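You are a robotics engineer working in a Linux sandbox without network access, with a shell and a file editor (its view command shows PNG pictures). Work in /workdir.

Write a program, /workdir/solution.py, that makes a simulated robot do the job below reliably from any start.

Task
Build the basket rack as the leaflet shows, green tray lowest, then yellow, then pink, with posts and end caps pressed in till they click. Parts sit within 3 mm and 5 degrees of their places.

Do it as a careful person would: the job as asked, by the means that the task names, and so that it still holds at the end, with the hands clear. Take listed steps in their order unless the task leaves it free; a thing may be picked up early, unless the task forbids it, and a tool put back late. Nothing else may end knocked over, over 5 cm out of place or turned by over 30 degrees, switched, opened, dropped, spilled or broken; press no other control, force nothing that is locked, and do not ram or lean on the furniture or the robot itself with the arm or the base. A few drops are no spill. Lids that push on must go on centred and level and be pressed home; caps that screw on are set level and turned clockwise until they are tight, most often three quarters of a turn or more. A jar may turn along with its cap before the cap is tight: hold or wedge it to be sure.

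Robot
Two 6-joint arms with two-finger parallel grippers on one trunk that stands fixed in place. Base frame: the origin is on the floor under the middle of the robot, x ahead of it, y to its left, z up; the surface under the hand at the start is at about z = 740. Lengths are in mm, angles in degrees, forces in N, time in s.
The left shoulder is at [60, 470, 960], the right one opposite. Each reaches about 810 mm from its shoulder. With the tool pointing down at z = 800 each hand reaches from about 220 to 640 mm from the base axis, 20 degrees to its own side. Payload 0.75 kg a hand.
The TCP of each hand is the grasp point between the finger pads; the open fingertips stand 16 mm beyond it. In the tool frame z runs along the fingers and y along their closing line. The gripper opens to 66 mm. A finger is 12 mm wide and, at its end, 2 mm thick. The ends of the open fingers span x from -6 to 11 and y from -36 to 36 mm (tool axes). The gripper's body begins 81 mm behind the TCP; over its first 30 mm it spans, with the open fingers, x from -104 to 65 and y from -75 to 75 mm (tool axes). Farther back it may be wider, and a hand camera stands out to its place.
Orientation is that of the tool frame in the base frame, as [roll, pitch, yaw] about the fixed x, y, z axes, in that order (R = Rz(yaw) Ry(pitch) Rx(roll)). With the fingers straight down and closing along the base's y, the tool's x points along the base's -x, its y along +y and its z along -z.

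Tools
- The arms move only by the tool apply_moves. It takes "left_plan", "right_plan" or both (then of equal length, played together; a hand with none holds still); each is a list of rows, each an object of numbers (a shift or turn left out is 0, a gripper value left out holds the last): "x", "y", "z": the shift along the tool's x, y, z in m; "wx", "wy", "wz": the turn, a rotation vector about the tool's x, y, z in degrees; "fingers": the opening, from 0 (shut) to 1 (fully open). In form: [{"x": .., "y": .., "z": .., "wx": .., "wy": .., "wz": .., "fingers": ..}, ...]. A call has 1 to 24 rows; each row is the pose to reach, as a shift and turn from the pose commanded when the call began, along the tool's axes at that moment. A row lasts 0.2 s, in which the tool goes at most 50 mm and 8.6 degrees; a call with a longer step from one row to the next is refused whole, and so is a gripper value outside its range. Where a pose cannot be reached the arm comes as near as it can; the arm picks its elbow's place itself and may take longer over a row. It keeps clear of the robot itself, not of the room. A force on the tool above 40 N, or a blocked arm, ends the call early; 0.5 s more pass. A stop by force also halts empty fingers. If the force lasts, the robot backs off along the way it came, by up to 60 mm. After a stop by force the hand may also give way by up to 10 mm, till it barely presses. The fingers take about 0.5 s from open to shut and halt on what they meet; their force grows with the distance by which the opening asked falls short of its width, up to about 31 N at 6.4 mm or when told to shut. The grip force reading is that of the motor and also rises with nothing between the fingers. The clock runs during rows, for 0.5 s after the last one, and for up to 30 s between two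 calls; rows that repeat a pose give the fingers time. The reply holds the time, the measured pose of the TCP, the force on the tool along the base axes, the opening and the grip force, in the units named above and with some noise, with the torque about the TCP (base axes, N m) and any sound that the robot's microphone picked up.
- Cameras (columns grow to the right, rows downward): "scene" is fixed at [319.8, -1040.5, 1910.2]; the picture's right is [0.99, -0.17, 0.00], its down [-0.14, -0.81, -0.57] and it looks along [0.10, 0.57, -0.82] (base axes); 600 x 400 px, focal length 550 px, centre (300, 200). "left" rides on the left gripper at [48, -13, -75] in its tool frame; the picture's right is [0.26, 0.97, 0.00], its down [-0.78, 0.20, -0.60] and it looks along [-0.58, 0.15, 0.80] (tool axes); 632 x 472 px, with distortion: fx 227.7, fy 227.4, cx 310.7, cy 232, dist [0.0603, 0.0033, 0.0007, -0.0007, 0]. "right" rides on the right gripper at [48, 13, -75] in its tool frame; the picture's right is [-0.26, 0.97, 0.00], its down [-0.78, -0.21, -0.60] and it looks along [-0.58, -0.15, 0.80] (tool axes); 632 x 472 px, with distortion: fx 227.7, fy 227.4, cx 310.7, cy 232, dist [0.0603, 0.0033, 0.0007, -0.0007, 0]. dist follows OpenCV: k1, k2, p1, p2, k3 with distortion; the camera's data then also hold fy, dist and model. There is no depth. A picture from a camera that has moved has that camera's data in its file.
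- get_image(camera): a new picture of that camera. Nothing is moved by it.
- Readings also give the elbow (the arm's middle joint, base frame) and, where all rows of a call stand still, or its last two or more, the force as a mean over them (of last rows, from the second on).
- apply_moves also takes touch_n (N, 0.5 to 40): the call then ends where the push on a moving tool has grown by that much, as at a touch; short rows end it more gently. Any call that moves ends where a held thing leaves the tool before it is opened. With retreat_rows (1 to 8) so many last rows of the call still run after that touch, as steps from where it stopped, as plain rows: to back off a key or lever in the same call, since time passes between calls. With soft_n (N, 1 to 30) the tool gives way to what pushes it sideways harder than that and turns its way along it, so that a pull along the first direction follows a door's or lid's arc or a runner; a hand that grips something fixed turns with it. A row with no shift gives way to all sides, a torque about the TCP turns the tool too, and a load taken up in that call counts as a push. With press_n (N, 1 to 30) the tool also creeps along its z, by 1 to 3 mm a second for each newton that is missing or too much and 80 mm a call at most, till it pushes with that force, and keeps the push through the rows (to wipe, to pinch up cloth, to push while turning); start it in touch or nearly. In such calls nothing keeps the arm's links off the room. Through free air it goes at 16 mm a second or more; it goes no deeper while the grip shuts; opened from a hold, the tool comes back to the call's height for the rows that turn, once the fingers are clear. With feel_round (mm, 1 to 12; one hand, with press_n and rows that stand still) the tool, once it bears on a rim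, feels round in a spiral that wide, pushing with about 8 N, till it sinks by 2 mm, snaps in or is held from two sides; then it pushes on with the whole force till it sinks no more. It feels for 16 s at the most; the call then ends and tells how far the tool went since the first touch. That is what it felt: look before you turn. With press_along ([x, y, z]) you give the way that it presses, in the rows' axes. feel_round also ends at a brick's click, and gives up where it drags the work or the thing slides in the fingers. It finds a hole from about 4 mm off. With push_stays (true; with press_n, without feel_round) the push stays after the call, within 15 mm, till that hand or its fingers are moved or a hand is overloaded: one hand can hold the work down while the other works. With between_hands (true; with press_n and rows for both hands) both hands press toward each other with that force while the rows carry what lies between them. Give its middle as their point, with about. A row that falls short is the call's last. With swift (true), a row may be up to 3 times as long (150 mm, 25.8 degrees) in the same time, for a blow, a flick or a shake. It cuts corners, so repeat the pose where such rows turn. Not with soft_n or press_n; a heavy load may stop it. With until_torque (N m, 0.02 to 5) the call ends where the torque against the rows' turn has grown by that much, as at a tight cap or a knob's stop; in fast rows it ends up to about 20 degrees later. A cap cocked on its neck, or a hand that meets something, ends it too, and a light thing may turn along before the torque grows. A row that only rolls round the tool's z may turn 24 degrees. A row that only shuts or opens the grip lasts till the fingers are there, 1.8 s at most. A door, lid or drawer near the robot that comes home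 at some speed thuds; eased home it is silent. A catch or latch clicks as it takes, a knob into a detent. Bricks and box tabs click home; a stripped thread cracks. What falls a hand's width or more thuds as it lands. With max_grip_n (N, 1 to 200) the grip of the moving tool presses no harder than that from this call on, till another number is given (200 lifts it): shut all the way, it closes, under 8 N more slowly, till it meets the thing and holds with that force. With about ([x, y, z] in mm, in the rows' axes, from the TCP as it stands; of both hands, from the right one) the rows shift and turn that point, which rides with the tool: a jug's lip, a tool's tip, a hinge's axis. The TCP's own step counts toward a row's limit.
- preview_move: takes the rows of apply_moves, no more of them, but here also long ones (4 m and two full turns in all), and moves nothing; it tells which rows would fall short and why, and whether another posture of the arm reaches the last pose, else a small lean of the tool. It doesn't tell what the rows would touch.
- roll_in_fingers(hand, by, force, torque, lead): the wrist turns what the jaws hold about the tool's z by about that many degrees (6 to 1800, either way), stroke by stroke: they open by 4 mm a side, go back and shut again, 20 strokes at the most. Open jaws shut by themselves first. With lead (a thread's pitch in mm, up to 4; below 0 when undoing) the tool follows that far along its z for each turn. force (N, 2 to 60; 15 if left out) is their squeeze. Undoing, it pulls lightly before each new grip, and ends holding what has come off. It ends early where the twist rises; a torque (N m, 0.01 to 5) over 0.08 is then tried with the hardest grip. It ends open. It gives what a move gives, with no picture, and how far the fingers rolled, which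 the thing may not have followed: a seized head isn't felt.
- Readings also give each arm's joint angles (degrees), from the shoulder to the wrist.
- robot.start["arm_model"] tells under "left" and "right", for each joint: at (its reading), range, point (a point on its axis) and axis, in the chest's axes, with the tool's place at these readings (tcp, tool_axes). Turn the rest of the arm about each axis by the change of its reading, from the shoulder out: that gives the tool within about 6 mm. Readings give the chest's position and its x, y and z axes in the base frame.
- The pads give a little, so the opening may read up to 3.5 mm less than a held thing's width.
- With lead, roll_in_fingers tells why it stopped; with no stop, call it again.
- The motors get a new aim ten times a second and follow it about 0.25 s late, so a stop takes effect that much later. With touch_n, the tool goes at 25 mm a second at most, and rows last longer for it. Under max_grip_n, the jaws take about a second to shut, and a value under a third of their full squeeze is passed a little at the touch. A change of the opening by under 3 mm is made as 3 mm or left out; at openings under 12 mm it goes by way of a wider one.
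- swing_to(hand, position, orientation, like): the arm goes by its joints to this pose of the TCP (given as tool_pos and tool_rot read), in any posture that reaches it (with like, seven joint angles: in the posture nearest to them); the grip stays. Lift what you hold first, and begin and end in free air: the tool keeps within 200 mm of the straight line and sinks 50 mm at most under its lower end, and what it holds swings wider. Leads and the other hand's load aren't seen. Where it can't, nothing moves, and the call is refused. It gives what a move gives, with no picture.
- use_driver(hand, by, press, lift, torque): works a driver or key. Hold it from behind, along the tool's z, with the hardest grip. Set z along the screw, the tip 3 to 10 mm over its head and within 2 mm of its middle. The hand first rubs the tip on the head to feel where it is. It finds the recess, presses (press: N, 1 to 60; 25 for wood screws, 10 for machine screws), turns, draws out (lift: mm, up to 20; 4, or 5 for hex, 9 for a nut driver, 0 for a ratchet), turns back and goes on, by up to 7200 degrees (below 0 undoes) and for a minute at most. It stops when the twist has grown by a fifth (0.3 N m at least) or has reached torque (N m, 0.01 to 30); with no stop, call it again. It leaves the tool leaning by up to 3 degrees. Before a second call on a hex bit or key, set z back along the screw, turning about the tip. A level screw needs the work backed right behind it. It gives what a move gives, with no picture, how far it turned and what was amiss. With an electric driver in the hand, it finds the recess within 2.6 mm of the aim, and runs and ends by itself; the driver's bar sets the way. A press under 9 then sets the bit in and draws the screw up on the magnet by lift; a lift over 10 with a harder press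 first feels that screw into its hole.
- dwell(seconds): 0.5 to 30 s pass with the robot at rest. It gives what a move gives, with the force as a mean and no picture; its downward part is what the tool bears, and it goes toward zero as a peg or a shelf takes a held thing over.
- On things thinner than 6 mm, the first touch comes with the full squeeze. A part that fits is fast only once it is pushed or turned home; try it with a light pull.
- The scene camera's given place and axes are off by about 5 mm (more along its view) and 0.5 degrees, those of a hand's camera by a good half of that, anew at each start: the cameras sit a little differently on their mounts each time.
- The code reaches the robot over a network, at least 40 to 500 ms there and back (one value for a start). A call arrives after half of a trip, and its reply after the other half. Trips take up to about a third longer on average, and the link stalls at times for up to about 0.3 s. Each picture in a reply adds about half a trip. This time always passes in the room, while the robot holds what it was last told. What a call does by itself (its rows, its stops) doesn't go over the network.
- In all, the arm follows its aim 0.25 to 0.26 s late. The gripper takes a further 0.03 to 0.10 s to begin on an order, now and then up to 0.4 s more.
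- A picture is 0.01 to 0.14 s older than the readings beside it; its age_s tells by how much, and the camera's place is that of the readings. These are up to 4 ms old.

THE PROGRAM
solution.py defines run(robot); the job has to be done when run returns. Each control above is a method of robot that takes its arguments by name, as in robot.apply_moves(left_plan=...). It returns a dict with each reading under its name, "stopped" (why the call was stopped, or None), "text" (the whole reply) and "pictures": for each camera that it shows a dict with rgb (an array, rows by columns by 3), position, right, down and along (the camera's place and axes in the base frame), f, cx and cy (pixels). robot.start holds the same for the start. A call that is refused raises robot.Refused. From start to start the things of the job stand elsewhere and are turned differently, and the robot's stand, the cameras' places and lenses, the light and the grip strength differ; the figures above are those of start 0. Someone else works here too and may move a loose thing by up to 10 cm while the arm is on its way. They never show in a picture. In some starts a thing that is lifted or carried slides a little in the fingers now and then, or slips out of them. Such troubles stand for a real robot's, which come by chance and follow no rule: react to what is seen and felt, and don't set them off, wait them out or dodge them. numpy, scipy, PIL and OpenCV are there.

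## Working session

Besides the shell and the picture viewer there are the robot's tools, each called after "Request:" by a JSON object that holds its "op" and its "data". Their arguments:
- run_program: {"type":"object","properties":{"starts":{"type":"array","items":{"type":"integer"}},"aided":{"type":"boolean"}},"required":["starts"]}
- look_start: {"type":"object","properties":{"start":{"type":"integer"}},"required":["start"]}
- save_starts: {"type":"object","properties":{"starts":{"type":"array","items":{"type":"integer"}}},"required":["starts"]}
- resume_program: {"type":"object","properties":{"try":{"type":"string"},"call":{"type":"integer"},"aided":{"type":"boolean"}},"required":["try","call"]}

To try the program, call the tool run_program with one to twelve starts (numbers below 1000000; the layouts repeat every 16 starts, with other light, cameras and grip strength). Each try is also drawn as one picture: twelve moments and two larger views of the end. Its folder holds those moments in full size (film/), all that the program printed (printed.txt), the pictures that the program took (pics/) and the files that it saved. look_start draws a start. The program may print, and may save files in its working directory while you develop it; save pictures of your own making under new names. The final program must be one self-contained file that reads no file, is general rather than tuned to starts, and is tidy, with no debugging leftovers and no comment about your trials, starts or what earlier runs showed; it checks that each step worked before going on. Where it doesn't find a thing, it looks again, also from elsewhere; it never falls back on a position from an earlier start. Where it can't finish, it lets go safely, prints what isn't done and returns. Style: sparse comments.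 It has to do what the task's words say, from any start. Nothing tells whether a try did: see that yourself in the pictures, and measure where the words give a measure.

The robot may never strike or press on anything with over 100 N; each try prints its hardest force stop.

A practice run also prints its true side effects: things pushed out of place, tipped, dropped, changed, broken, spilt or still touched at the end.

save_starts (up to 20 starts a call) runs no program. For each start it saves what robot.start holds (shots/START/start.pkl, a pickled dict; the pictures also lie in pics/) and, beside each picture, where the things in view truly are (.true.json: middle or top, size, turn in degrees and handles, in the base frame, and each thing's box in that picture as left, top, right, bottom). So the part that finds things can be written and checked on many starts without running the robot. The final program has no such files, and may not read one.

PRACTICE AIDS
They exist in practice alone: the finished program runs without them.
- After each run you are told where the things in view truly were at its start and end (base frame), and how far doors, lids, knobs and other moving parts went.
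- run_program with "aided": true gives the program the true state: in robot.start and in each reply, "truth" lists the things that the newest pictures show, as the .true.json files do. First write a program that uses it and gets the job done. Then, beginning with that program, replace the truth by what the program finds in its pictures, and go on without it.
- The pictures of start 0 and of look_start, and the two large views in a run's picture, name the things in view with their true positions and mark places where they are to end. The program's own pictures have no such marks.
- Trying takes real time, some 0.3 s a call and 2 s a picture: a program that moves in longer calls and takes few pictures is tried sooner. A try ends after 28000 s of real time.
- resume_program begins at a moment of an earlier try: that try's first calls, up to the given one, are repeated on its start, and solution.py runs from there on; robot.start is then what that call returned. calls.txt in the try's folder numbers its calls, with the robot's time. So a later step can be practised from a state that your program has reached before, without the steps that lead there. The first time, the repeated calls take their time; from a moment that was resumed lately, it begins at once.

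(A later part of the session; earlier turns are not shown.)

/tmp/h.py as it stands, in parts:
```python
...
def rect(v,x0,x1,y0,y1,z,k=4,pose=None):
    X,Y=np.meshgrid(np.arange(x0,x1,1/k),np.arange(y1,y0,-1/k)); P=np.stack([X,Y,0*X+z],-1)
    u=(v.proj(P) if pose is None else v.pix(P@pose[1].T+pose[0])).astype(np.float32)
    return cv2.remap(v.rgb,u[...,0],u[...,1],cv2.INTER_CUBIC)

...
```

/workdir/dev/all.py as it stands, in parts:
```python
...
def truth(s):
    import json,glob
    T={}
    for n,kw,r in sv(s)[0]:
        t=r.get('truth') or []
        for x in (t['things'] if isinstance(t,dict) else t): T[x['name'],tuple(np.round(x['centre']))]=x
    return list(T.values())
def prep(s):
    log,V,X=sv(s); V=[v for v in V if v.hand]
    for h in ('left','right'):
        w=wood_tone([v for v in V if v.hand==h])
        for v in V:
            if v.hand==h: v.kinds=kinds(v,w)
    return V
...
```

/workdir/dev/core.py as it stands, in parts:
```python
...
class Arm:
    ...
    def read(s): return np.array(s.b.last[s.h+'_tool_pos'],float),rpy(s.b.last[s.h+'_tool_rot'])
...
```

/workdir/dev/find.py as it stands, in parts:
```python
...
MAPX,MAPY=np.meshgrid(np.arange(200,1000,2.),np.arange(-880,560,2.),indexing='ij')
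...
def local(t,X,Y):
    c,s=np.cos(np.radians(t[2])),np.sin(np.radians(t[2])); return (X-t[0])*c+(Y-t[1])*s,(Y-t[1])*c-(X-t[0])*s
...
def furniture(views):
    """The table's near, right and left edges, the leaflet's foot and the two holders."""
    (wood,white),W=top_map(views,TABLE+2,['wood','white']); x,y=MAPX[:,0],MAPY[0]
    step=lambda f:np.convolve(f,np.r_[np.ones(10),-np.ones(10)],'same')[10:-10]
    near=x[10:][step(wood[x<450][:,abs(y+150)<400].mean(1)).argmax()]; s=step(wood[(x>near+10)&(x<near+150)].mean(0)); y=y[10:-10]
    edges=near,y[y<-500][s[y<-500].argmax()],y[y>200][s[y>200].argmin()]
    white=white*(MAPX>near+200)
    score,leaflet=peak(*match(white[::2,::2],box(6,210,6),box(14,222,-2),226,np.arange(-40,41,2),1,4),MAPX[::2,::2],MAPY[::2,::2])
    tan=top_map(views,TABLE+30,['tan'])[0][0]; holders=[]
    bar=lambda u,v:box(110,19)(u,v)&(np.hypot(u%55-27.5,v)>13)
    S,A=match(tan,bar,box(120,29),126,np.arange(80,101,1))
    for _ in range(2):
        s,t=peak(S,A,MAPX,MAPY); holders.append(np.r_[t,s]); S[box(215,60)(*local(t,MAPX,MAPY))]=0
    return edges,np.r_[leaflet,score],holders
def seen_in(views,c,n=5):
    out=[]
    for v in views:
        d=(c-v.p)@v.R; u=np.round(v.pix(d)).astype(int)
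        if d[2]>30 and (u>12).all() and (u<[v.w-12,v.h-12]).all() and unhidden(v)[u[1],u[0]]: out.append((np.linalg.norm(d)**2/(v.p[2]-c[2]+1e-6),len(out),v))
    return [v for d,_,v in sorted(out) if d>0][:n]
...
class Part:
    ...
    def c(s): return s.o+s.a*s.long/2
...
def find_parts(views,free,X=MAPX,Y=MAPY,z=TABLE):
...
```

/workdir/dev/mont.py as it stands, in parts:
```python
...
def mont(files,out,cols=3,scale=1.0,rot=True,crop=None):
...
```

```bash
cd /workdir; sed -i "s/tan=top_map(views,TABLE+30,\['tan'\])\[0\]\[0\]; holders=\[\]/tan=top_map(views,TABLE+30,['tan'])[0][0]*(MAPX>near)*(MAPY>edges[1])*(MAPY<edges[2]); holders=[]/" dev/find.py
cat > dev/t2.py <<'E'
exec(open('dev/all.py').read())
import sys
for s in map(int,sys.argv[1:]):
    V=prep(s); T=[t for t in truth(s) if t['name'] in ('rack post','end cap')]; ed,lf,ho=furniture(V); t0=time.time()
    u,w=local(lf,MAPX,MAPY); free=(MAPX>ed[0])&(MAPY>ed[1])&(MAPY<ed[2])&~((u>-10)&(abs(w)<300))&(MAPX<900)
    P=find_parts(V,free); C=np.array([t['centre'] for t in T]); out=[]; used=set()
    D=[(p.c-C)[np.linalg.norm(p.c-C,axis=1).argmin()] for p in P]; off=np.median(D,0)*[1,1,0]
    for p in P:
        k=np.linalg.norm(p.c-off-C,axis=1).argmin(); e=p.c-off-C[k]; ok=np.linalg.norm(e)<4 and (T[k]['name'][-3:]==p.kind[-3:])
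        if ok: used.add(k)
        out.append(('' if ok else f'!!{p.c.round()}{e.round()}')+f"{p.kind[0] if p.a[2]>.7 else 'L'}{p.s*100:.0f}/{p.good*100:.0f}"+(f"/{p.m*100:.0f}" if hasattr(p,'m') else ''))
    print(s,round(time.time()-t0,1),*out,'MISS',[T[k]['centre'] for k in range(len(T)) if k not in used],len(T))
E
python3 dev/t2.py 0 1 2 3 4 5 6 7 > /tmp/o1 & python3 dev/t2.py 8 9 10 11 12 13 14 15 > /tmp/o2; wait; cat /tmp/o1 /tmp/o2 | sed 's/  */ /g'
python3 -c "
exec(open('dev/all.py').read())
V=prep(12); ed,lf,ho=furniture(V); print(ho); t=ho[0]
W=seen_in(V,np.r_[t[:2],770],4)
mont([np.ascontiguousarray(np.rot90(rect(v,t[0]-40,t[0]+40,t[1]-160,t[1]+160,770,3))) for v in W],'v/a.png',2,1,rot=False)
"
```

```text
0 5.1 p90/84 p90/78 p85/71 p83/88 !![306. 125. 786.][-59. -14. 35.]p72/16 !![ 313. -167. 785.][-123. 4. 34.]p70/11 !![306. 57. 785.][-58. -81. 34.]p68/30 !![311. -98. 787.][-104. -60. 1.]p62/10 !![308. 36. 785.][-107. 19. -1.]p61/16 !![ 316. -594. 786.][-29. 36. 36.]p61/7 !![ 310. -139. 785.][-127. 33. 34.]p57/5 !![ 321. -456. 786.][-76. -9. 36.]p55/6 !![309. -38. 785.][-106. 0. -1.]p55/7 !![ 311. -117. 785.][-104. -79. -1.]p55/5 !![ 715. -288. 786.][299. -5. 0.]p53/31 !![307. 18. 786.][-108. 1. -0.]p53/17 !![307. -2. 786.][-109. -19. -0.]p53/10 !![507. 416. 785.][ 97. 185. 35.]p52/16 !![446. 418. 786.][ 36. 187. 36.]p51/18 !![307. 143. 786.][-57. 4. 35.]p51/24 !![305. 72. 786.][-59. -67. 35.]p51/8 !![345. 129. 786.][-19. -10. 35.]p51/21 !![306. 165. 785.][-58. 26. 34.]p51/9 !![417. 399. 786.][ 8. 168. 36.]p50/17 !![ 317. -297. 786.][-98. -14. -0.]p50/8 !![ 318. -690. 785.][-28. -60. 35.]p50/7 !![ 727. -271. 783.][290. -99. 32.]p49/29 !![ 733. -378. 784.][318. -40. -2.]p49/26 !![ 421. -510. 786.][12. 35. 35.]p49/19 !![ 362. -627. 785.][16. 4. 35.]p48/9 !![413.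 434. 787.][ 4. 203. 37.]p47/18 !![610. 416. 786.][200. 185. 36.]p47/24 !![319. 364. 786.][-90. 134. 36.]p47/9 !![305. 240. 786.][-105. 9. 36.]p47/18 !![319. 343. 786.][-90. 112. 36.]p45/15 !![444. 438. 787.][ 35. 207. 37.]p45/19 !![ 696. -363. 784.][281. -25. -2.]p44/14 !![ 695. -391. 784.][279. -52. -2.]p43/10 !![308. -20. 786.][-108. 18. -0.]p43/9 !![ 668. -167. 783.][207. -70. 32.]p43/21 !![ 684. -100. 785.][223. -3. 34.]p42/28 !![448. 390. 786.][ 38. 159. 36.]p42/23 !![ 697. -281. 785.][281. 2. -1.]p42/22 !![ 656. -118. 785.][196. -20. 34.]p42/22 !![ 441. -104. 786.][-19. -7. 35.]p41/19 !![ 679. -302. 790.][263. -19. 4.]p41/21 !![ 701. -413. 788.][286. -75. 2.]p41/13 !![ 769. -461. 786.][360. 84. 35.]p40/22 !![388. 396. 786.][-22. 165. 36.]p40/7 !![ 662. -146. 788.][202. -49. 37.]p40/23 !![322. 383. 786.][-88. 152. 36.]p40/7 L94/84/16 L71/85/13 L70/69/8 L70/82/10 c95/85 c95/78 c95/79 c90/70 MISS [] 12
1 4.3 p90/85 p83/87 p82/86 p81/83 p80/84 !![265. -2. 785.][-96. 29. -1.]p72/5 !![266. 214. 786.][-83. 125. 35.]p71/8 !![265. -22. 785.][-96. 9. -1.]p70/4 !![327. 97. 785.][-22. 8. 34.]p70/18 !![266. 236. 786.][-83. 147. 35.]p64/5 !![495. 367. 787.][ 48. 250. 37.]p63/26 !![ 265. -173. 786.][-87. 26. 36.]p60/43 !![267. -95. 786.][-94. -9. -0.]p55/4 !![ 332. -214. 784.][-18. 17. 34.]p55/16 !![360. -55. 786.][ -1. -24. 0.]p51/14 !![855. 249. 786.][408. 132. 36.]p49/2 !![254. 325. 786.][-95. 236. 35.]p49/10 !![ 365. -369. 785.][ 3. 17. -1.]p48/25 !![ 638. -315. 785.][277. 16. -1.]p48/29 !![369. 56. 785.][ 20. -33. 34.]p48/18 !![ 262. -516. 786.][-99. -75. -0.]p47/1 !![ 619. -388. 784.][258. -2. -2.]p47/12 !![ 623. -433. 783.][262. 8. -3.]p47/13 !![ 250. -764. 786.][-114. -173. 36.]p47/10 !![513. 376. 786.][ 66. 259. 36.]p47/25 !![248. 346. 786.][-101. 257. 35.]p47/0 !![ 254.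 -732. 786.][-110. -141. 36.]p46/0 !![ 622. -372. 784.][261. 14. -2.]p46/20 !![262. 254. 786.][-87. 165. 35.]p46/2 !![ 258. -714. 786.][-106. -123. 36.]p44/1 !![ 675. -277. 787.][314. 54. 1.]p44/43 !![ 420. -790. 786.][ 56. -199. 36.]p44/0 !![ 678. -106. 785.][ 222. -177. 35.]p42/25 !![321. 366. 786.][-28. 277. 35.]p42/27 !![ 651. -257. 786.][290. 74. 0.]p42/33 !![ 625. -345. 786.][264. -14. -0.]p42/19 !![275. 338. 786.][-74. 249. 35.]p42/6 !![383. 360. 783.][-64. 243. 33.]p42/12 !![699. -95. 784.][ 243. -166. 34.]p41/32 !![ 658. -340. 786.][297. -9. -0.]p41/35 !![858. 118. 786.][402. 47. 36.]p41/2 !![ 654. -237. 786.][302. -38. 36.]p41/29 !![ 671. -157. 786.][ 215. -228. 36.]p41/19 !![ 619. -407. 787.][258. -21. 1.]p40/13 !![ 350. -214. 785.][ -2. -15. 35.]p40/16 !![ 376. -594. 786.][12. -3. 36.]p40/11 !![ 414. -772. 786.][ 50. -181. 36.]p40/2 L92/85/15 L73/81/14 L72/72/10 c95/92 c95/79 c93/83 c92/77 MISS [] 12
2 4.8 p93/53 p88/79 p85/91 p85/83 p82/85 !![ 312. -174. 785.][-113. -14. 34.]p77/8 !![302. 125. 786.][-39. 47. 36.]p70/17 !![ 708. -275. 787.][253. -45. 36.]p65/20 !![302. 54. 785.][-39. -24. 35.]p65/35 !![304. 30. 785.][-38. -47. 35.]p64/15 !![341. 87. 785.][ 0. 9. 35.]p62/19 !![ 309. -142. 785.][-116. 18. 34.]p62/6 !![304. 144. 786.][-38. 66. 36.]p58/17 !![ 307. -115. 785.][-118. 46. 34.]p57/4 !![305. 13. 785.][-36. -65. 35.]p56/10 !![310. -97. 785.][-104. -61. -1.]p56/13 !![306. -38. 786.][-108. -2. -0.]p55/9 !![301. 65. 786.][-41. -13. 36.]p55/9 !![ 313. -197. 786.][-26. 111. 35.]p54/11 !![500. 423. 782.][ 86. 349. -4.]p53/33 !![ 663. -312. 784.][209. -82. 33.]p52/19 !![305. -10. 786.][-36. -88. 36.]p51/11 !![311. -72. 784.][-103. -35. -2.]p51/6 !![ 310. -279. 786.][-29. 30. 35.]p49/11 !![ 320. -691. 785.][ -67. -183. 35.]p48/9 !![302. 164. 786.][-39. 87. 36.]p48/7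 !![483. 394. 787.][ 69. 320. 1.]p48/33 !![441. 441. 785.][ 26. 367. -1.]p47/22 !![ 351. -330. 784.][ 12. -21. 33.]p47/13 !![304. 90. 785.][-38. 12. 35.]p46/8 !![ 671. -246. 784.][217. -15. 33.]p46/21 !![ 406. -728. 786.][ 19. -220. 36.]p45/1 !![409. 440. 786.][ -5. 367. -0.]p45/23 !![ 660. -335. 787.][ 206. -105. 36.]p45/26 !![316. 364. 786.][-26. 286. 36.]p44/6 !![ 666. -278. 787.][212. -48. 36.]p44/21 !![315. 348. 786.][-26. 270. 36.]p44/5 !![546. 392. 787.][131. 319. 1.]p42/21 !![ 684. -157. 784.][ 174. -132. 34.]p42/26 !![681. -31. 783.][171. -7. 33.]p41/20 !![ 452. -431. 784.][12. 20. 34.]p41/13 !![726. 22. 788.][216. 47. 38.]p41/15 !![312. 310. 785.][-29. 232. 35.]p41/8 !![ 714. -166. 787.][ 204. -141. 37.]p40/31 !![679. -8. 785.][169. 17. 35.]p40/14 L91/71/6 L72/76/13 L72/80/16 c94/73 c94/75 c93/79 c89/80 MISS [] 12
3 5.0 p93/80 !![ 421. -276. 787.][5. 2. 1.]p91/91 !![ 421. -331. 785.][ 6. 1. -1.]p90/90 p84/76 !![ 496. -637. 785.][-23. 15. 35.]p82/14 !![ 309. -162. 785.][-109. -13. 34.]p74/17 !![381. -12. 785.][-35. -34. -1.]p71/12 !![ 327. -450. 785.][-24. -79. 34.]p66/6 !![307. 64. 787.][-109. -14. 1.]p64/20 !![369. -48. 786.][-5. 22. 35.]p62/9 !![309. -33. 786.][-65. 37. 35.]p62/7 !![ 324. -591. 785.][-11. -3. 35.]p62/9 !![308. 130. 785.][-80. -0. 35.]p61/12 !![503. 435. 784.][ 86. 255. 34.]p55/19 !![ 362. -330. 785.][-54. 3. -1.]p53/14 !![309. -93. 785.][-65. -23. 34.]p53/11 !![ 316. -293. 785.][-35. 77. 34.]p52/9 !![ 307. -110. 786.][-67. -40. 35.]p51/6 !![ 310. -131. 785.][-64. -61. 34.]p51/9 !![309. 8. 786.][-65. 78. 35.]p51/14 !![308. 39. 786.][-108. 17. -0.]p50/19 !![ 310. -550. 786.][-26. 38. 36.]p50/9 !![ 362. -592. 785.][27. -4. 35.]p49/11 !![ 331. -694. 786.][ -5. -106. 36.]p48/9 !![440. 450. 786.][ 23. 270. 36.]p47/41 !![ 706. -250. 784.][241. -66.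 33.]p47/40 !![ 658. -301. 783.][ 193. -117. 32.]p47/34 !![ 648. -352. 785.][233. -20. -1.]p47/21 !![485. 402. 786.][ 69. 222. 36.]p46/35 !![ 680. -312. 787.][ 216. -128. 36.]p46/41 !![308. 81. 786.][-81. -49. 36.]p44/5 !![308. -12. 786.][-65. 58. 35.]p43/12 !![ 652. -401. 785.][236. -69. -1.]p43/19 !![ 310. -190. 785.][-107. -41. 34.]p43/9 !![445. 400. 786.][ 28. 220. 36.]p42/29 !![309. -63. 785.][-65. 7. 34.]p42/9 !![ 682. -210. 785.][218. -26. 34.]p42/31 !![ 313. -693. 786.][ -22. -106. 36.]p42/12 !![379. -30. 786.][ 5. 40. 35.]p42/13 !![715. -64. 786.][250. 120. 35.]p42/34 !![409. 439. 786.][ -8. 258. 36.]p41/19 !![ 645. -371. 786.][229. -38. 0.]p41/18 !![ 668. -283. 785.][203. -99. 34.]p41/35 !![ 689. -127. 782.][224. 57. 31.]p41/23 !![ 672. -239. 787.][207. -55. 36.]p41/38 !![ 685. -144. 785.][221. 40. 34.]p40/27 !![691. -78. 787.][227. 106. 36.]p40/27 !![ 357. -371. 751.][6. 0. 0.]L95/96/21 L72/90/19 !![ 469. -182. 752.][4. 1. 1.]L72/80/19 L70/66/8 !![ 528. -650. 751.][9. 2. 1.]c94/53 !![ 345. -588. 751.][ 9. -0. 1.]c94/78 c94/84 c70/71 MISS [[461.0, -189.0, 751.0], [412.0, -283.0, 786.0], [412.0, -338.0, 786.0], [347.0, -376.0, 751.0], [515.0, -657.0, 750.0], [332.0, -593.0, 750.0]] 12
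4 5.2 p93/92 p91/93 p89/80 !![ 306. -167. 785.][-54. 83. 34.]p74/13 !![305. 127. 786.][-66. -14. 36.]p71/22 !![305. 57. 787.][-66. -84. 37.]p70/26 !![305. -99. 787.][-107. -60. 1.]p63/19 !![302. 76. 785.][-68. -65. 35.]p62/14 !![ 720. -269. 786.][251. -85. 35.]p62/34 !![303. 93. 785.][-68. -47. 35.]p61/13 !![306. 1. 785.][-106. -16. -1.]p58/23 !![305. -38. 785.][-108. 0. -1.]p57/13 !![306. 31. 785.][-107. 15. -1.]p54/17 !![ 302. -139. 785.][-113. 1. 35.]p50/8 !![442. 445. 786.][ 4. 300. 36.]p49/26 !![740. 32. 785.][257. -32. 34.]p48/24 !![547. 402. 782.][109. 257. 32.]p48/36 !![ 303. -116. 787.][-113. 24. 37.]p47/8 !![ 300. -267. 785.][-60. -17. 34.]p46/14 !![ 317. -691. 785.][-57. -71. 35.]p45/12 !![413. 430. 788.][-26. 284. 38.]p44/20 !![ 691. -153. 784.][223. 30. 33.]p44/28 !![ 682. -304. 787.][ 214. -121. 36.]p43/20 !![ 679. -337. 784.][ 210. -153. 33.]p43/16 !![ 377. -621. 786.][ 2. -1. 36.]p43/13 !![ 362. -282. 785.][ 3. -33. 34.]p43/21 !![452. 406. 780.][ 14. 261. 30.]p42/48 !![741. -38. 783.][ 257. -101. 32.]p42/35 !![680. 2. 786.][197. -62. 35.]p42/20 !![ 734. -168. 785.][265. 16. 34.]p41/44 !![ 438. -582. 786.][-15. -6. 36.]p40/14 !![ 470. -431. 786.][24. 34. 35.]p40/17 !![ 300. -691. 785.][-74. -71. 35.]p40/11 L95/86/15 L73/91/22 L72/92/13 L72/83/15 L71/90/13 c96/93 c95/84 c92/74 c80/85 MISS [] 12
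5 3.8 p94/84 p94/73 p90/82 !![ 416. -280. 784.][ 4. 0. -2.]p88/95 !![ 416. -336. 784.][ 4. -1. -2.]p84/91 !![ 440. -603. 785.][-9. -3. 35.]p77/21 !![ 312. -164. 786.][-98. 5. 36.]p73/13 p73/80 !![305. 60. 785.][-43. 88. 35.]p72/25 !![304. 131. 785.][-29. -69. 35.]p71/14 !![ 324. -589. 785.][ -49. -104. 35.]p68/14 !![ 322. -453. 785.][-51. 33. 35.]p62/10 !![305. 96. 785.][-107. 21. -1.]p58/7 !![ 678. -309. 790.][266. 27. 4.]p55/25 !![305. 5. 784.][-43. 33. 34.]p54/13 !![306. 34. 785.][-42. 62. 35.]p53/12 !![ 307. -137. 785.][-103. 32. 35.]p53/10 !![311. -95. 785.][-37. -67. 35.]p52/11 !![ 719. -207. 786.][307. 18. 0.]p51/42 !![308. -33. 786.][-40. -5. 36.]p51/8 !![ 446. -428. 785.][10. 13. 34.]p51/27 !![ 324. -687. 786.][-125. -87. 36.]p49/11 !![ 702. -311. 788.][290. 24. 2.]p47/23 !![484. 416. 784.][151. 216. 34.]p47/50 !![ 459. -402. 787.][23. 39. 36.]p47/22 !![303. 243. 786.][-30. 43. 36.]p47/14 !![ 310. -274. 785.][-102. 7. -1.]p46/18 !![ 317. -295. 786.][-95. -15. -0.]p45/14 !![ 406. -748. 786.][ -43. -148. 36.]p45/1 !![ 439. -442. 785.][ 3. -1. 34.]p44/39 !![672. 52. 788.][260. -23. 2.]p43/33 !![ 306. -118. 786.][-42. -90. 36.]p42/10 !![ 668. -217. 784.][256. 8. -2.]p42/27 !![309. -62. 785.][-39. -34. 35.]p42/7 !![ 664. -257. 785.][252. 23. -1.]p42/18 !![308. -14. 785.][-40. 14. 35.]p42/8 !![664. 7. 786.][252. -12. 0.]p41/23 !![ 313. -252. 786.][-99. -27. -0.]p41/13 !![ 312. -198. 786.][-100. 27. -0.]p41/7 !![ 324. -705. 786.][-125. -105. 36.]p41/9 !![ 666. -238. 787.][254. -13. 1.]p40/24 !![ 344. -728. 786.][-105. -128. 36.]p40/3 !![670. -47. 785.][258. -12. -1.]p40/39 !![ 441. -442. 751.][ 5. -0. 0.]L91/83/20 L72/82/14 !![ 455. -600. 751.][ 6. -0. 1.]c96/70 !![ 378. -486. 751.][ 5. -1. 1.]c96/94 c94/82 c89/94 MISS [[412.0, -283.0, 786.0], [412.0, -338.0, 786.0], [436.0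, -444.0, 751.0], [373.0, -488.0, 750.0], [449.0, -603.0, 750.0]] 12
6 4.6 !![413. -39. 785.][18. 0. -1.]p93/84 !![ 414. -340. 784.][19. -1. -2.]p88/91 !![413. 17. 786.][18. 0. -0.]p84/82 !![ 413. -283. 787.][18. 0. 1.]p80/85 !![300. 122. 786.][-43. -33. 35.]p66/22 !![ 310. -167. 785.][-76. -30. 35.]p65/7 !![ 311. -255. 787.][-9. 79. 37.]p65/14 !![ 320. -595. 785.][-55. -20. 35.]p63/10 !![ 513. -733. 785.][ 138. -159. 35.]p63/7 !![ 406. -267. 785.][11. 16. -1.]p62/33 !![300. 52. 785.][-95. 35. -1.]p62/23 !![303. 30. 786.][-92. 13. -0.]p59/16 !![ 311. -277. 785.][-9. 57. 35.]p59/11 !![ 320. -451. 785.][ 0. -117. 35.]p56/9 !![ 453. -499. 786.][10. 18. 35.]p56/10 !![ 309. -136. 786.][-77. 1. 36.]p56/6 !![311. -95. 785.][-75. 42. 35.]p55/19 !![ 314. -300. 786.][-6. 34. 36.]p55/12 !![503. 423. 785.][ 85. 164. 35.]p55/15 !![302. 10. 786.][-93. -6. 0.]p54/17 !![ 308. -113. 786.][-77. 24. 36.]p54/7 !![309. -68. 786.][-86. -30. -0.]p52/7 !![308. -40. 785.][-87. -1. -1.]p51/7 !![408. 438. 787.][-10. 179. 37.]p50/20 !![304. -9. 785.][-91. -26. -1.]p50/12 !![ 459. -479. 786.][16. 38. 35.]p50/15 !![ 316. -406. 785.][ -4. -73. 35.]p50/8 !![340. 130. 786.][ -3. -25. 35.]p49/19 !![303. 63. 786.][-92. 46. -0.]p49/15 !![ 320. -686. 784.][ -55. -111. 34.]p49/10 !![302. 156. 785.][-41. 0. 34.]p48/10 !![440. 441. 786.][ 22. 182. 36.]p48/26 !![546. 393. 785.][128. 133. 35.]p48/26 !![490. 396. 785.][ 72. 136. 35.]p46/51 !![ 309. -221. 786.][-85. 63. -0.]p46/7 !![ 720. -234. 785.][285. -20. 34.]p46/42 !![301. 235. 785.][-41. 79. 34.]p45/20 !![417. 370. 786.][ -1. 111. 36.]p45/12 !![ 310. -199. 786.][-76. -61. 36.]p44/4 !![ 439. -525. 786.][-4. -8. 35.]p44/11 !![755. 62. 787.][325. -83. 37.]p43/31 !![314. 345. 786.][-104. 86. 36.]p43/9 !![317. 364. 786.][-101. 105. 36.]p43/12 !![ 356. -325. 785.][-39.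 13. -1.]p43/10 !![443. 400. 785.][ 25. 141. 35.]p42/19 !![ 685. -176. 786.][250. 37. 35.]p42/18 !![ 403. -732. 786.][ 28. -157. 36.]p42/3 !![411. 417. 785.][ -7. 158. 35.]p42/13 !![693. -4. 786.][299. -20. 0.]p41/24 !![745. 36. 786.][ 315. -109. 36.]p41/32 !![ 450. -244. 787.][ 15. -31. 36.]p41/18 !![301. 85. 785.][-42. -70. 34.]p41/6 !![303. 307. 786.][-115. 47. 36.]p40/10 !![ 316. -519. 786.][-59. 56. 36.]p40/4 !![ 668. -313. 788.][ 233. -100. 37.]p40/24 !![ 461. -519. 751.][18. -1. -0.]L94/88/22 !![ 454. -214. 751.][19. -1. 0.]L73/91/20 !![ 404. -138. 751.][18. -1. 1.]L73/91/19 !![361. 155. 750.][18. -0. -1.]L72/89/13 !![ 393. -575. 751.][18. -1. 1.]c95/92 !![436. 260. 750.][18. 1. 0.]c95/83 !![ 338. -335. 751.][18. -2. 1.]c92/83 !![448. 146. 751.][18. 0. 1.]c91/72 !![ 415. -348. 751.][ 21. -10. -35.]c47/34 !![ 419. -285. 750.][ 24. -2. -36.]c43/22 MISS [[360.0, 156.0, 751.0], [412.0, 17.0, 786.0], [412.0, -38.0, 786.0], [403.0, -137.0, 750.0], [452.0, -213.0, 751.0], [412.0, -283.0, 786.0], [412.0, -338.0, 786.0], [460.0, -517.0, 751.0], [435.0, 260.0, 750.0], [447.0, 146.0, 750.0], [337.0, -333.0, 750.0], [392.0, -574.0, 750.0]] 12
7 4.2 p93/96 p93/94 p89/78 p85/78 p83/82 !![546. 394. 787.][108. 253. 37.]p68/27 !![300. 119. 786.][-62. -10. 36.]p67/12 !![ 315. -591. 786.][-63. -33. 36.]p62/14 !![299. 50. 785.][-63. -78. 35.]p61/22 !![ 446. -419. 786.][ 5. 9. 35.]p58/32 !![310. -99. 785.][-100. -62. -1.]p58/17 !![ 660. -343. 785.][219. 85. 34.]p58/28 !![ 311. -171. 785.][-24. 89. 3.]p57/13 !![ 720. -373. 784.][279. 55. 33.]p57/19 !![302. 29. 786.][-108. 10. -0.]p56/17 !![304. 152. 786.][-58. 24. 36.]p56/9 !![ 308. -277. 786.][-27. -17. 4.]p53/21 !![ 438. -434. 784.][-3. -6. 33.]p52/39 !![ 318. -448. 785.][-123. -20. 34.]p52/15 !![ 699. -266. 787.][259. -68. 36.]p51/36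 !![ 315. -690. 786.][-107. -84. 36.]p51/12 !![ 309. -140. 786.][-26. 119. 4.]p50/10 !![ 658. -237. 787.][218. -39. 36.]p48/24 !![ 307. -116. 785.][-103. -80. -1.]p48/8 !![ 654. -315. 787.][213. 112. 36.]p48/18 !![303. 181. 785.][-59. 53. 35.]p48/12 !![308. -35. 785.][-102. 1. -1.]p46/8 !![304. 12. 786.][-106. -6. -0.]p45/11 !![659. 22. 787.][249. 3. 1.]p45/22 !![320. 362. 785.][-43. 234. 35.]p44/10 !![317. 345. 786.][-45. 217. 36.]p44/11 !![ 318. -202. 784.][-17. 58. 2.]p44/11 !![ 667. -301. 787.][ 227. -103. 36.]p43/20 !![446. 391. 787.][ 8. 251. 37.]p43/20 !![ 316. -732. 786.][-106. -125. 36.]p42/13 !![304. -12. 786.][-106. 25. -0.]p42/13 !![300. 65. 786.][-62. -64. 36.]p42/5 !![644. -31. 783.][207. 103. 32.]p42/28 !![ 419. -605. 788.][-4. 2. 38.]p42/21 !![ 664. -153. 783.][227. -18. 32.]p42/24 !![398. 435. 785.][-40. 294. 35.]p41/7 !![ 655. -267. 787.][215. -70. 36.]p41/23 !![363. 120. 786.][ 1. -8. 36.]p41/11 !![304. 303. 786.][-58. 175. 36.]p41/10 !![ 313. -403. 786.][-128. 25. 35.]p40/14 !![ 696. -157. 786.][256. 41. 35.]p40/35 L94/86/23 L73/88/20 L71/88/17 c95/82 c95/92 !![442. 141. 752.][4. 0. 2.]c92/74 c80/85 MISS [[440.0, 140.0, 750.0]] 12
< truncated lines 9-10 >
...1/97 !![ 410. -338. 784.][-0. -4. -2.]p88/91 p87/75 p87/97 !![300. 126. 785.][-34. -8. 34.]p67/22 !![300. 58. 786.][-34. -77. 35.]p62/25 !![444. 411. 784.][ 49. 204. 34.]p62/24 !![ 755. -191. 785.][235. 166. 34.]p59/48 !![ 315. -692. 785.][ -83. -198. 35.]p58/15 !![483. 407. 784.][ 88. 200. 34.]p56/51 !![ 727. -334. 788.][207. 24. 37.]p56/36 !![339. 108. 785.][ 5. -27. 34.]p52/24 !![ 309. -100. 785.][-109. 25. 31.]p52/13 !![410. 193. 783.][ 15. -13. 33.]p52/15 !![ 730. -229. 787.][210. 129. 36.]p52/34 !![302. 39. 785.][-32. -96. 34.]p52/9 !![ 308. -280. 785.][-102. -1. -1.]p50/13 !![ 712. -266. 785.][192.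 92. 34.]p50/29 !![442. 436. 787.][ 47. 229. 37.]p50/21 !![ 308. -143. 786.][-97. 19. 36.]p50/8 !![414. 403. 786.][ 19. 196. 36.]p48/25 !![418. -60. 786.][ 8. -26. 0.]p48/30 !![ 311. -408. 785.][-34. 19. 35.]p48/9 !![ 309. -118. 786.][-96. 44. 36.]p47/9 !![687. 64. 785.][ 242. -111. 35.]p47/30 !![301. 160. 785.][-33. 25. 34.]p46/17 !![316. 368. 785.][-79. 162. 35.]p46/9 !![ 709. -311. 786.][189. 47. 35.]p46/35 !![301. 96. 785.][-33. -38. 34.]p46/20 !![300. 240. 786.][-95. 33. 36.]p45/19 !![ 314. -198. 788.][-91. -37. 38.]p45/18 !![302. 1. 786.][-108. -20. -0.]p45/9 !![302. 21. 786.][-108. 1. -0.]p45/6 !![298. 75. 786.][-36. -59. 35.]p44/12 !![ 493. -379. 783.][-27. -22. 32.]p44/29 !![412. 421. 786.][ 17. 214. 36.]p44/50 !![315. 349. 786.][-80. 143. 36.]p44/13 !![338. 147. 786.][ 4. 13. 35.]p43/15 !![ 397. -754. 786.][ -1. -261. 36.]p43/2 !![685. -33. 784.][275. 2. -2.]p43/35 !![ 707. -164. 786.][187. 194. 35.]p43/26 !![ 506. -333. 785.][-14. 25. 34.]p42/22 !![304. -17. 787.][-106. 17. 1.]p42/9 !![ 394. -732. 786.][ -4. -239. 36.]p41/4 !![396. 395. 786.][ 1. 188. 36.]p41/13 !![304. 318. 785.][-91. 111. 35.]p40/13 !![ 710. -184. 781.][190. 173. 30.]p40/30 !![690. 25. 789.][280. 4. 3.]p40/26 L95/94/18 L73/84/15 L71/87/15 L66/93/19 c97/88 c96/82 c94/85 c94/83 MISS [[412.0, -337.0, 786.0]] 12
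10 4.2 !![408. -34. 785.][14. 0. -1.]p90/83 !![ 409. -280. 788.][15. -0. 2.]p89/80 !![ 409. -225. 788.][15. -0. 2.]p87/82 !![ 409. -335. 787.][16. -1. 1.]p85/93 !![407. 21. 784.][13. 0. -2.]p85/79 !![ 303. -168. 785.][-91. 56. -1.]p70/17 !![296. 62. 786.][-98. 41. -0.]p69/22 !![298. 38. 786.][-96. 17. -0.]p66/11 !![302. -36. 786.][-92. -2. -0.]p65/6 !![296. 131. 786.][-97. 1. 35.]p65/19 !![ 315. -449. 786.][-12. -55. 36.]p61/7 !![302. -99. 785.][-92. -64. -1.]p60/13 !![ 297. -140. 785.][-97. 84. -1.]p59/25 !![ 311. -591. 785.][-129. -126. 35.]p58/15 !![404. 173. 784.][-7. 23. 34.]p54/14 !![ 306. -400. 785.][-21. -7. 35.]p52/10 !![298. 20. 786.][-96. -0. -0.]p52/8 !![ 301. -117. 785.][-93. -82. -1.]p51/6 !![ 300. -274. 786.][-94. 5. -0.]p50/11 !![296. 79. 785.][-98. 58. -1.]p49/4 !![514. 428. 785.][100. 232. 35.]p48/14 !![ 314. -695. 786.][-126. -229. 36.]p48/8 !![ 647. -305. 786.][253. -26. -0.]p47/17 !![301. -18. 785.][-93. 16. -1.]p47/10 !![300. 2. 785.][-94. -19. -1.]p47/7 !![ 655. -185. 786.][229. -14. 35.]p46/31 !![ 305. -197. 786.][-89. 27. -0.]p46/8 !![ 401. -261. 785.][ 7. 18. -1.]p45/34 !![500. 400. 786.][ 86. 205. 36.]p45/29 !![ 440. -464. 785.][ 0. 2. 35.]p45/13 !![ 421. -409. 786.][ 2. 10. 32.]p44/18 !![650. 12. 787.][256. -9. 1.]p44/28 !![307. 351. 786.][-107. 155. 36.]p43/8 !![702. 78. 786.][291. -73. 36.]p43/32 !![308. 369. 786.][-106. 173. 36.]p43/7 !![ 464. -405. 785.][45. 15. 31.]p42/18 !![403. 420. 786.][-11. 225. 36.]p42/14 !![436. 395. 787.][ 22. 200. 37.]p42/20 !![640. -24. 785.][246. 10. -1.]p41/31 !![ 442. -405. 785.][23. 14. 31.]p41/13 !![294. 152. 786.][-99. 21. 35.]p41/16 !![ 310. -739. 785.][-130. -273. 35.]p41/3 !![ 647. -274. 784.][ 221. -103. 33.]p41/17 !![ 307. -301. 786.][-87. -21. -0.]p41/18 !![ 440. -172. 752.][14. -0. 1.]L92/86/17 !![406.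 131. 751.][13. 1. -0.]L71/89/23 !![ 435. -420. 754.][16. -0. 0.]L64/80/9 !![ 456. -466. 752.][16. -1. 2.]c95/80 !![ 342. -395. 751.][16. -1. 1.]c93/81 !![422. 151. 751.][12. 0. 1.]c92/76 !![425. 196. 751.][12. 0. 1.]c90/76 MISS [[411.0, 127.0, 751.0], [412.0, 17.0, 786.0], [412.0, -38.0, 786.0], [444.0, -175.0, 751.0], [412.0, -228.0, 786.0], [412.0, -283.0, 786.0], [412.0, -338.0, 786.0], [437.0, -423.0, 754.0], [432.0, 192.0, 750.0], [429.0, 147.0, 750.0], [345.0, -397.0, 750.0], [458.0, -469.0, 750.0]] 12
11 5.3 p90/63 p88/83 p85/80 p79/83 !![301. 130. 785.][-49. 3. 35.]p76/17 !![ 306. -167. 786.][-74. -2. 35.]p74/28 !![ 692. -293. 784.][281. -15. -2.]p71/27 !![301. 60. 785.][-49. -67. 35.]p70/37 !![ 645. -314. 787.][234. 19. 1.]p59/24 !![302. 36. 786.][-48. -92. 36.]p58/12 !![ 303. -134. 785.][-77. 30. 34.]p57/8 !![305. -93. 785.][-75. 72. 34.]p57/16 !![301. 96. 785.][-49. -31. 35.]p56/6 !![ 302. -112. 786.][-78. 52. 35.]p54/6 !![298. 79. 785.][-52. -48. 35.]p53/13 !![495. 429. 782.][103. 259. 32.]p53/27 !![302. 18. 785.][-109. 52. -1.]p52/9 !![ 640. -336. 785.][229. -2. -1.]p51/26 !![721. -3. 788.][267. -43. 37.]p50/22 !![ 646. -355. 784.][235. -21. -2.]p49/19 !![ 659. -263. 785.][248. 16. -1.]p48/23 !![483. 407. 784.][ 91. 237. 34.]p48/29 !![302. -8. 786.][-109. 26. 0.]p47/11 !![304. -33. 785.][-107. 1. -1.]p46/10 !![351. 128. 785.][ 1. 0. 35.]p46/8 !![ 660. -302. 787.][249. -24. 1.]p45/22 !![703. -4. 787.][249. -44. 36.]p45/21 !![ 655. -235. 785.][244. 44. -1.]p44/26 !![ 317. -739. 785.][ -61. -141. 35.]p43/13 !![ 685. -202. 787.][ 239. -109. 36.]p43/35 !![ 308. -194. 786.][-72. -30. 35.]p43/14 !![443. 398. 786.][ 51. 227. 36.]p42/18 !![439. 446. 786.][ 47. 276. 36.]p42/32 !![678. -27. 784.][224. -67. 33.]p41/22 !![313. 375. 786.][-79. 205. 36.]p41/7 !![311. 346.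 786.][-81. 176. 36.]p41/7 !![604. 430. 790.][212. 260. 40.]p40/39 !![ 384. -598. 786.][ 6. 1. 36.]p40/24 !![445. 29. 785.][ -9. -11. 34.]p40/19 L93/80/17 L73/78/9 L73/73/10 L70/81/10 c96/80 c96/85 c89/66 c83/72 MISS [] 12
12 6.3 p89/87 !![488. 363. 789.][133. 175. 39.]p80/25 !![ 353. -445. 784.][-4. -1. -2.]p76/78 !![ 709. -387. 783.][352. -54. -3.]p72/25 !![321. 71. 786.][-5. -8. 35.]p67/16 !![ 688. -388. 783.][332. -54. -3.]p64/20 !![324. -86. 788.][20. -8. 37.]p62/31 !![ 258. -584. 786.][-103. 55. 36.]p59/3 !![ 691. -279. 785.][327. -83. 35.]p55/37 !![ 653. -354. 788.][296. -20. 2.]p55/16 !![ 256. -603. 785.][-104. 35. 35.]p53/2 !![264. -13. 785.][-40. 64. 34.]p52/12 !![327. -15. 785.][23. 63. 34.]p52/16 !![ 385. -772. 786.][ 25. -134. 36.]p51/1 !![ 650. -316. 784.][293. 18. -2.]p50/12 !![ 388. -800. 786.][ 28. -161. 36.]p49/0 !![ 246. -530. 786.][-64. -83. 35.]p49/4 !![258. 210. 786.][-97. 22. 36.]p49/2 !![849. 237. 785.][438. 135. 35.]p48/10 !![ 305. -120. 785.][-13. 3. 34.]p48/11 !![ 366. -630. 785.][ 6. 9. 35.]p47/12 !![ 242. -706. 786.][-118. -68. 36.]p47/1 !![517. 368. 788.][161. 180. 38.]p47/21 !![332. 91. 786.][ 7. 12. 35.]p47/18 !![ 371. -217. 786.][ 7. -22. 36.]p46/24 !![248. 305. 786.][-108. 117. 36.]p46/5 !![ 648. -276. 786.][284. -80. 36.]p46/15 !![ 646. -258. 786.][281. -63. 36.]p45/16 !![ 253. -633. 786.][-107. 5. 36.]p45/5 !![ 350. -122. 784.][32. 2. 33.]p45/23 !![ 654. -337. 786.][298. -4. 0.]p45/8 !![ 262. -566. 786.][-98. 72. 36.]p45/4 !![896. 160. 785.][485. 57. 35.]p45/7 !![324. 362. 786.][-31. 173. 36.]p44/20 !![ 256. -326. 786.][-100. 8. -0.]p43/2 !![654. 10. 787.][243. -92. 37.]p43/25 !![ 270. -736. 786.][-90. -98. 36.]p43/8 !![ 248. -350. 786.][-108. -16. -0.]p42/1 !![ 328. -142. 783.][ 10. -19. 32.]p41/20 !![ 263. -174. 786.][-55. -51. 35.]p41/22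 !![ 248. -680. 786.][-112. -41. 36.]p41/2 !![637. -25. 786.][ 226. -128. 36.]p41/30 !![ 658. -165. 784.][294. 31. 34.]p41/34 !![402. 342. 785.][ 47. 153. 35.]p41/19 !![ 243. -808. 785.][-118. -169. 35.]p41/2 !![862. 220. 786.][452. 118. 36.]p40/10 !![363. 206. 785.][ 7. 17. 35.]p40/11 L93/83/16 L73/82/11 L72/75/14 L72/47/5 L72/66/11 !![ 306. -448. 750.][-4. -2. -1.]L71/76/15 !![ 356. -641. 750.][-4. -2. 0.]c95/86 !![ 383. -550. 750.][-4. -2. -0.]c95/86 c94/74 c93/78 MISS [[315.0, -446.0, 751.0], [362.0, -443.0, 786.0], [392.0, -547.0, 750.0], [366.0, -638.0, 750.0]] 12
13 5.4 p86/86 p86/84 p77/83 p71/91 !![ 409. -264. 785.][-16. 31. 34.]p55/31 !![374. 13. 786.][-87. 3. -0.]p53/6 !![ 435. -266. 785.][-27. -31. -1.]p53/36 !![ 415. -317. 786.][ -9. -22. 35.]p52/27 !![405. 170. 785.][-49. -14. 34.]p52/16 !![ 521. -694. 785.][ 93. -201. 34.]p52/9 !![ 488. -694. 785.][ 61. -201. 34.]p49/9 !![ 351. -386. 785.][-73. -91. 34.]p49/10 !![428. 449. 786.][ 39. 207. 36.]p49/24 !![ 350. -495. 784.][-77. -2. 33.]p49/6 !![458. 469. 786.][ 69. 227. 36.]p48/43 !![351. 384. 786.][-38. 142. 36.]p48/25 !![459. 421. 786.][ 71. 179. 36.]p48/16 !![ 351. -438. 786.][-77. 55. 35.]p47/6 !![ 351. -535. 784.][-76. -42. 33.]p47/8 !![680. -5. 783.][218. -15. -3.]p46/24 !![458. 449. 787.][ 70. 207. 37.]p46/40 !![ 352. -583. 787.][-75. -90. 36.]p46/9 !![ 350. -420. 786.][-77. 73. 35.]p46/12 !![ 351. -631. 786.][ -77. -138. 35.]p46/5 !![ 351. -556. 785.][-77. -63. 34.]p45/12 !![ 352. -601. 786.][ -76. -108. 35.]p45/6 !![435. 185. 784.][-18. 1. 33.]p45/16 !![ 352. -464. 787.][-76. 29. 36.]p45/7 !![684. 130. 785.][223. 65. -1.]p44/18 !![351. 365. 785.][-38. 123. 35.]p43/20 !![454. 194. 782.][ 0. 10. 31.]p43/27 !![ 352. -513. 786.][-76. -20. 35.]p43/7 !![351. 409. 786.][-37. 167. 36.]p42/17 !![684. 108. 786.][222.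 43. 0.]p42/25 !![ 352. -657. 785.][ -75. -164. 34.]p42/4 !![ 744. -262. 783.][204. 144. 33.]p42/22 !![ 684. -212. 786.][222. 23. -0.]p42/20 !![ 689. -112. 786.][227. 68. -0.]p42/15 !![349. 209. 785.][-40. -33. 35.]p41/19 !![ 736. -138. 785.][274. 42. -1.]p41/32 !![713. -25. 788.][251. -35. 2.]p41/37 !![ 440. -439. 786.][-40. 26. 36.]p41/8 !![691. 85. 786.][229. 20. -0.]p40/29 !![ 351. -257. 785.][-74. 38. 34.]p40/10 !![ 351. -346. 786.][-73. -51. 35.]p40/8 !![ 353. -677. 784.][ -75. -184. 33.]p40/19 !![ 436. -694. 786.][ 9. -201. 35.]p40/7 !![ 475. -250. 785.][ 14. -15. -1.]p40/27 L94/86/19 L73/70/12 L71/90/15 L70/84/17 c96/83 c96/87 c96/77 c95/69 MISS [] 12
14 5.0 !![ 408. -279. 787.][ 1. -10. 1.]p95/97 !![407. -34. 785.][ -0. -10. -1.]p92/88 !![435. 29. 784.][-1. -9. 2.]p90/89 !![ 467. -501. 786.][ 9. 4. 35.]p85/20 !![300. 127. 786.][-62. 5. 36.]p74/16 !![300. 58. 785.][-62. -64. 35.]p72/19 !![ 752. -236. 786.][290. 31. 35.]p66/48 !![ 713. -375. 786.][238. 62. 36.]p65/34 !![298. 29. 786.][-47. 57. 35.]p64/9 !![ 305. -165. 785.][-116. 3. 35.]p62/12 !![ 740. -261. 786.][278. 6. 35.]p61/38 !![301. -31. 785.][-44. -3. 34.]p57/7 !![298. 94. 785.][-64. -28. 35.]p57/9 !![299. 5. 785.][-46. 32. 34.]p56/9 !![297. 75. 786.][-65. -47. 36.]p56/8 !![299. 239. 785.][-63. 117. 35.]p55/18 !![347. 8. 786.][ 2. 36. 35.]p55/37 !![304. -94. 786.][-41. -66. 35.]p55/12 !![301. 159. 786.][-61. 37. 36.]p52/8 !![349. 25. 786.][ 4. 53. 35.]p52/18 !![ 303. -135. 785.][ -42. -107. 34.]p52/9 !![ 311. -582. 786.][-37. -96. 36.]p52/7 !![726. 35. 785.][290. -3. 3.]p51/22 !![ 701. -337. 789.][226. 100. 39.]p50/20 !![347. -18. 786.][ 2. 9. 35.]p50/58 !![537. 407. 785.][ 82. 233. 35.]p49/35 !![ 711. -276. 786.][249. -10. 35.]p47/20 !![299. 218. 786.][-63. 96. 36.]p47/17 !![711. 30. 785.][275. -8. 3.]p47/27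 !![302. -11. 785.][-43. 16. 34.]p46/9 !![ 303. -111. 786.][-42. -83. 35.]p46/5 !![682. -19. 785.][246. -57. 3.]p44/25 !![447. 403. 786.][ -8. 229. 36.]p44/25 !![ 737. -152. 786.][275. 115. 35.]p43/35 !![ 700. -146. 783.][238. 121. 32.]p43/28 !![ 424. -496. 785.][-34. 9. 34.]p43/18 !![ 452. -249. 782.][-10. 18. 31.]p41/34 !![ 751. -165. 786.][289. 102. 35.]p40/36 !![693. -92. 786.][272. 36. 36.]p40/26 !![511. 407. 785.][ 56. 234. 35.]p40/28 !![ 705. -205. 787.][243. 62. 36.]p40/22 !![ 462. -277. 751.][ 0. -10. -0.]L94/87/11 !![ 421. -137. 751.][-0. -9. 1.]L71/84/17 !![ 422. -177. 751.][ 1. -9. 1.]L71/86/19 !![344. -37. 751.][ -1. -10. -0.]L71/84/17 !![ 460. -515. 751.][ 2. -10. 0.]L70/84/12 !![ 476. -447. 751.][ 1. -11. 1.]c96/69 !![ 349. -496. 751.][ 1. -10. 1.]c95/84 !![361. 113. 750.][-1. -9. 0.]c94/83 !![454. 164. 751.][-1. -9. 1.]c90/70 MISS [[350.0, -41.0, 751.0], [441.0, 25.0, 782.0], [412.0, -38.0, 786.0], [426.0, -141.0, 750.0], [426.0, -181.0, 750.0], [412.0, -283.0, 786.0], [467.0, -280.0, 751.0], [463.0, -518.0, 751.0], [367.0, 109.0, 750.0], [460.0, 160.0, 750.0], [480.0, -450.0, 750.0], [353.0, -499.0, 750.0]] 12
15 4.8 !![412. 12. 783.][ 4. -3. -3.]p84/71 !![ 408. -344. 785.][-0. -4. -1.]p82/52 !![ 411. -287. 787.][ 3. -2. 1.]p79/68 !![366. -62. 786.][12. 23. 35.]p75/21 !![355. -39. 786.][ 2. 46. 35.]p70/16 !![411. -99. 786.][ 4. -4. -0.]p66/64 !![298. 52. 785.][-109. 37. -1.]p63/25 !![ 422. -454. 786.][ -8. -12. 35.]p63/21 !![300. 22. 786.][-108. 7. 0.]p62/10 !![ 309. -176. 785.][-88. -24. 35.]p61/8 !![485. 401. 784.][ 36. 180. 34.]p58/47 !![300. 7. 785.][-108. -8. -1.]p56/11 !![446. 403. 786.][ -3. 182. 36.]p55/20 !![ 716. -287. 785.][308. -2. -1.]p55/9 !![300. 128. 786.][-89. -23. 36.]p54/14 !![302. -13. 786.][-51. 72. 35.]p52/11 !![471. 371. 788.][ 22.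 150. 38.]p51/17 !![ 307. -145. 786.][-47. -61. 35.]p51/6 !![365. 391. 785.][-84. 170. 35.]p49/13 !![ 749. -168. 785.][341. -73. -1.]p49/32 !![ 406. -485. 788.][ 2. 2. 38.]p48/23 !![303. -32. 786.][-51. 53. 35.]p48/10 !![ 311. -107. 785.][-43. -22. 34.]p48/7 !![ 421. -423. 786.][-8. 18. 35.]p46/16 !![681. -19. 787.][ 228. -106. 36.]p46/21 !![ 312. -207. 785.][-85. -54. 35.]p45/8 !![298. 64. 786.][-110. 49. 0.]p45/7 !![ 710. -247. 784.][302. 38. -2.]p45/14 !![ 309. -125. 786.][-44. -40. 35.]p44/5 !![416. 399. 786.][-33. 178. 36.]p44/16 !![442. 432. 785.][ -7. 211. 35.]p44/9 !![ 460. -429. 785.][30. 13. 34.]p43/13 !![ 700. -141. 784.][293. -46. -2.]p43/15 !![308. -75. 784.][-46. 10. 33.]p43/5 !![684. 84. 787.][231. -2. 36.]p43/30 !![318. 372. 786.][-131. 151. 36.]p43/8 !![383. 390. 785.][-65. 169. 35.]p43/6 !![ 706. -169. 785.][298. -74. -1.]p43/16 !![413. 427. 786.][-36. 206. 36.]p42/22 !![306. 314. 785.][-143. 93. 35.]p41/16 !![355. 9. 786.][-53. -6. -0.]p41/17 !![684. 117. 786.][231. 31. 35.]p41/27 !![319. 348. 786.][-130. 127. 36.]p41/16 !![690. 50. 785.][238. -36. 34.]p41/21 !![691. -91. 784.][284. 4. -2.]p40/18 L92/67/5 !![457. 82. 751.][ 5. -4. -0.]L72/47/10 L72/38/0 !![ 399. -155. 753.][ 2. -2. 3.]L69/68/6 c91/51 c91/70 !![395. 148. 751.][ 5. -3. 1.]c87/58 !![456. 218. 751.][ 8. -3. 1.]c86/62 !![ 411. -293. 751.][ 3. -8. -35.]c49/29 MISS [[457.0, 88.0, 751.0], [412.0, 17.0, 786.0], [412.0, -93.0, 786.0], [401.0, -151.0, 750.0], [412.0, -283.0, 786.0], [412.0, -338.0, 786.0], [394.0, 153.0, 750.0], [453.0, 223.0, 750.0]] 12
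[array([358.  , -64.  ,  89.  ,   0.51]), array([ 354.  , -362.  ,   90.  ,    0.41])]
```

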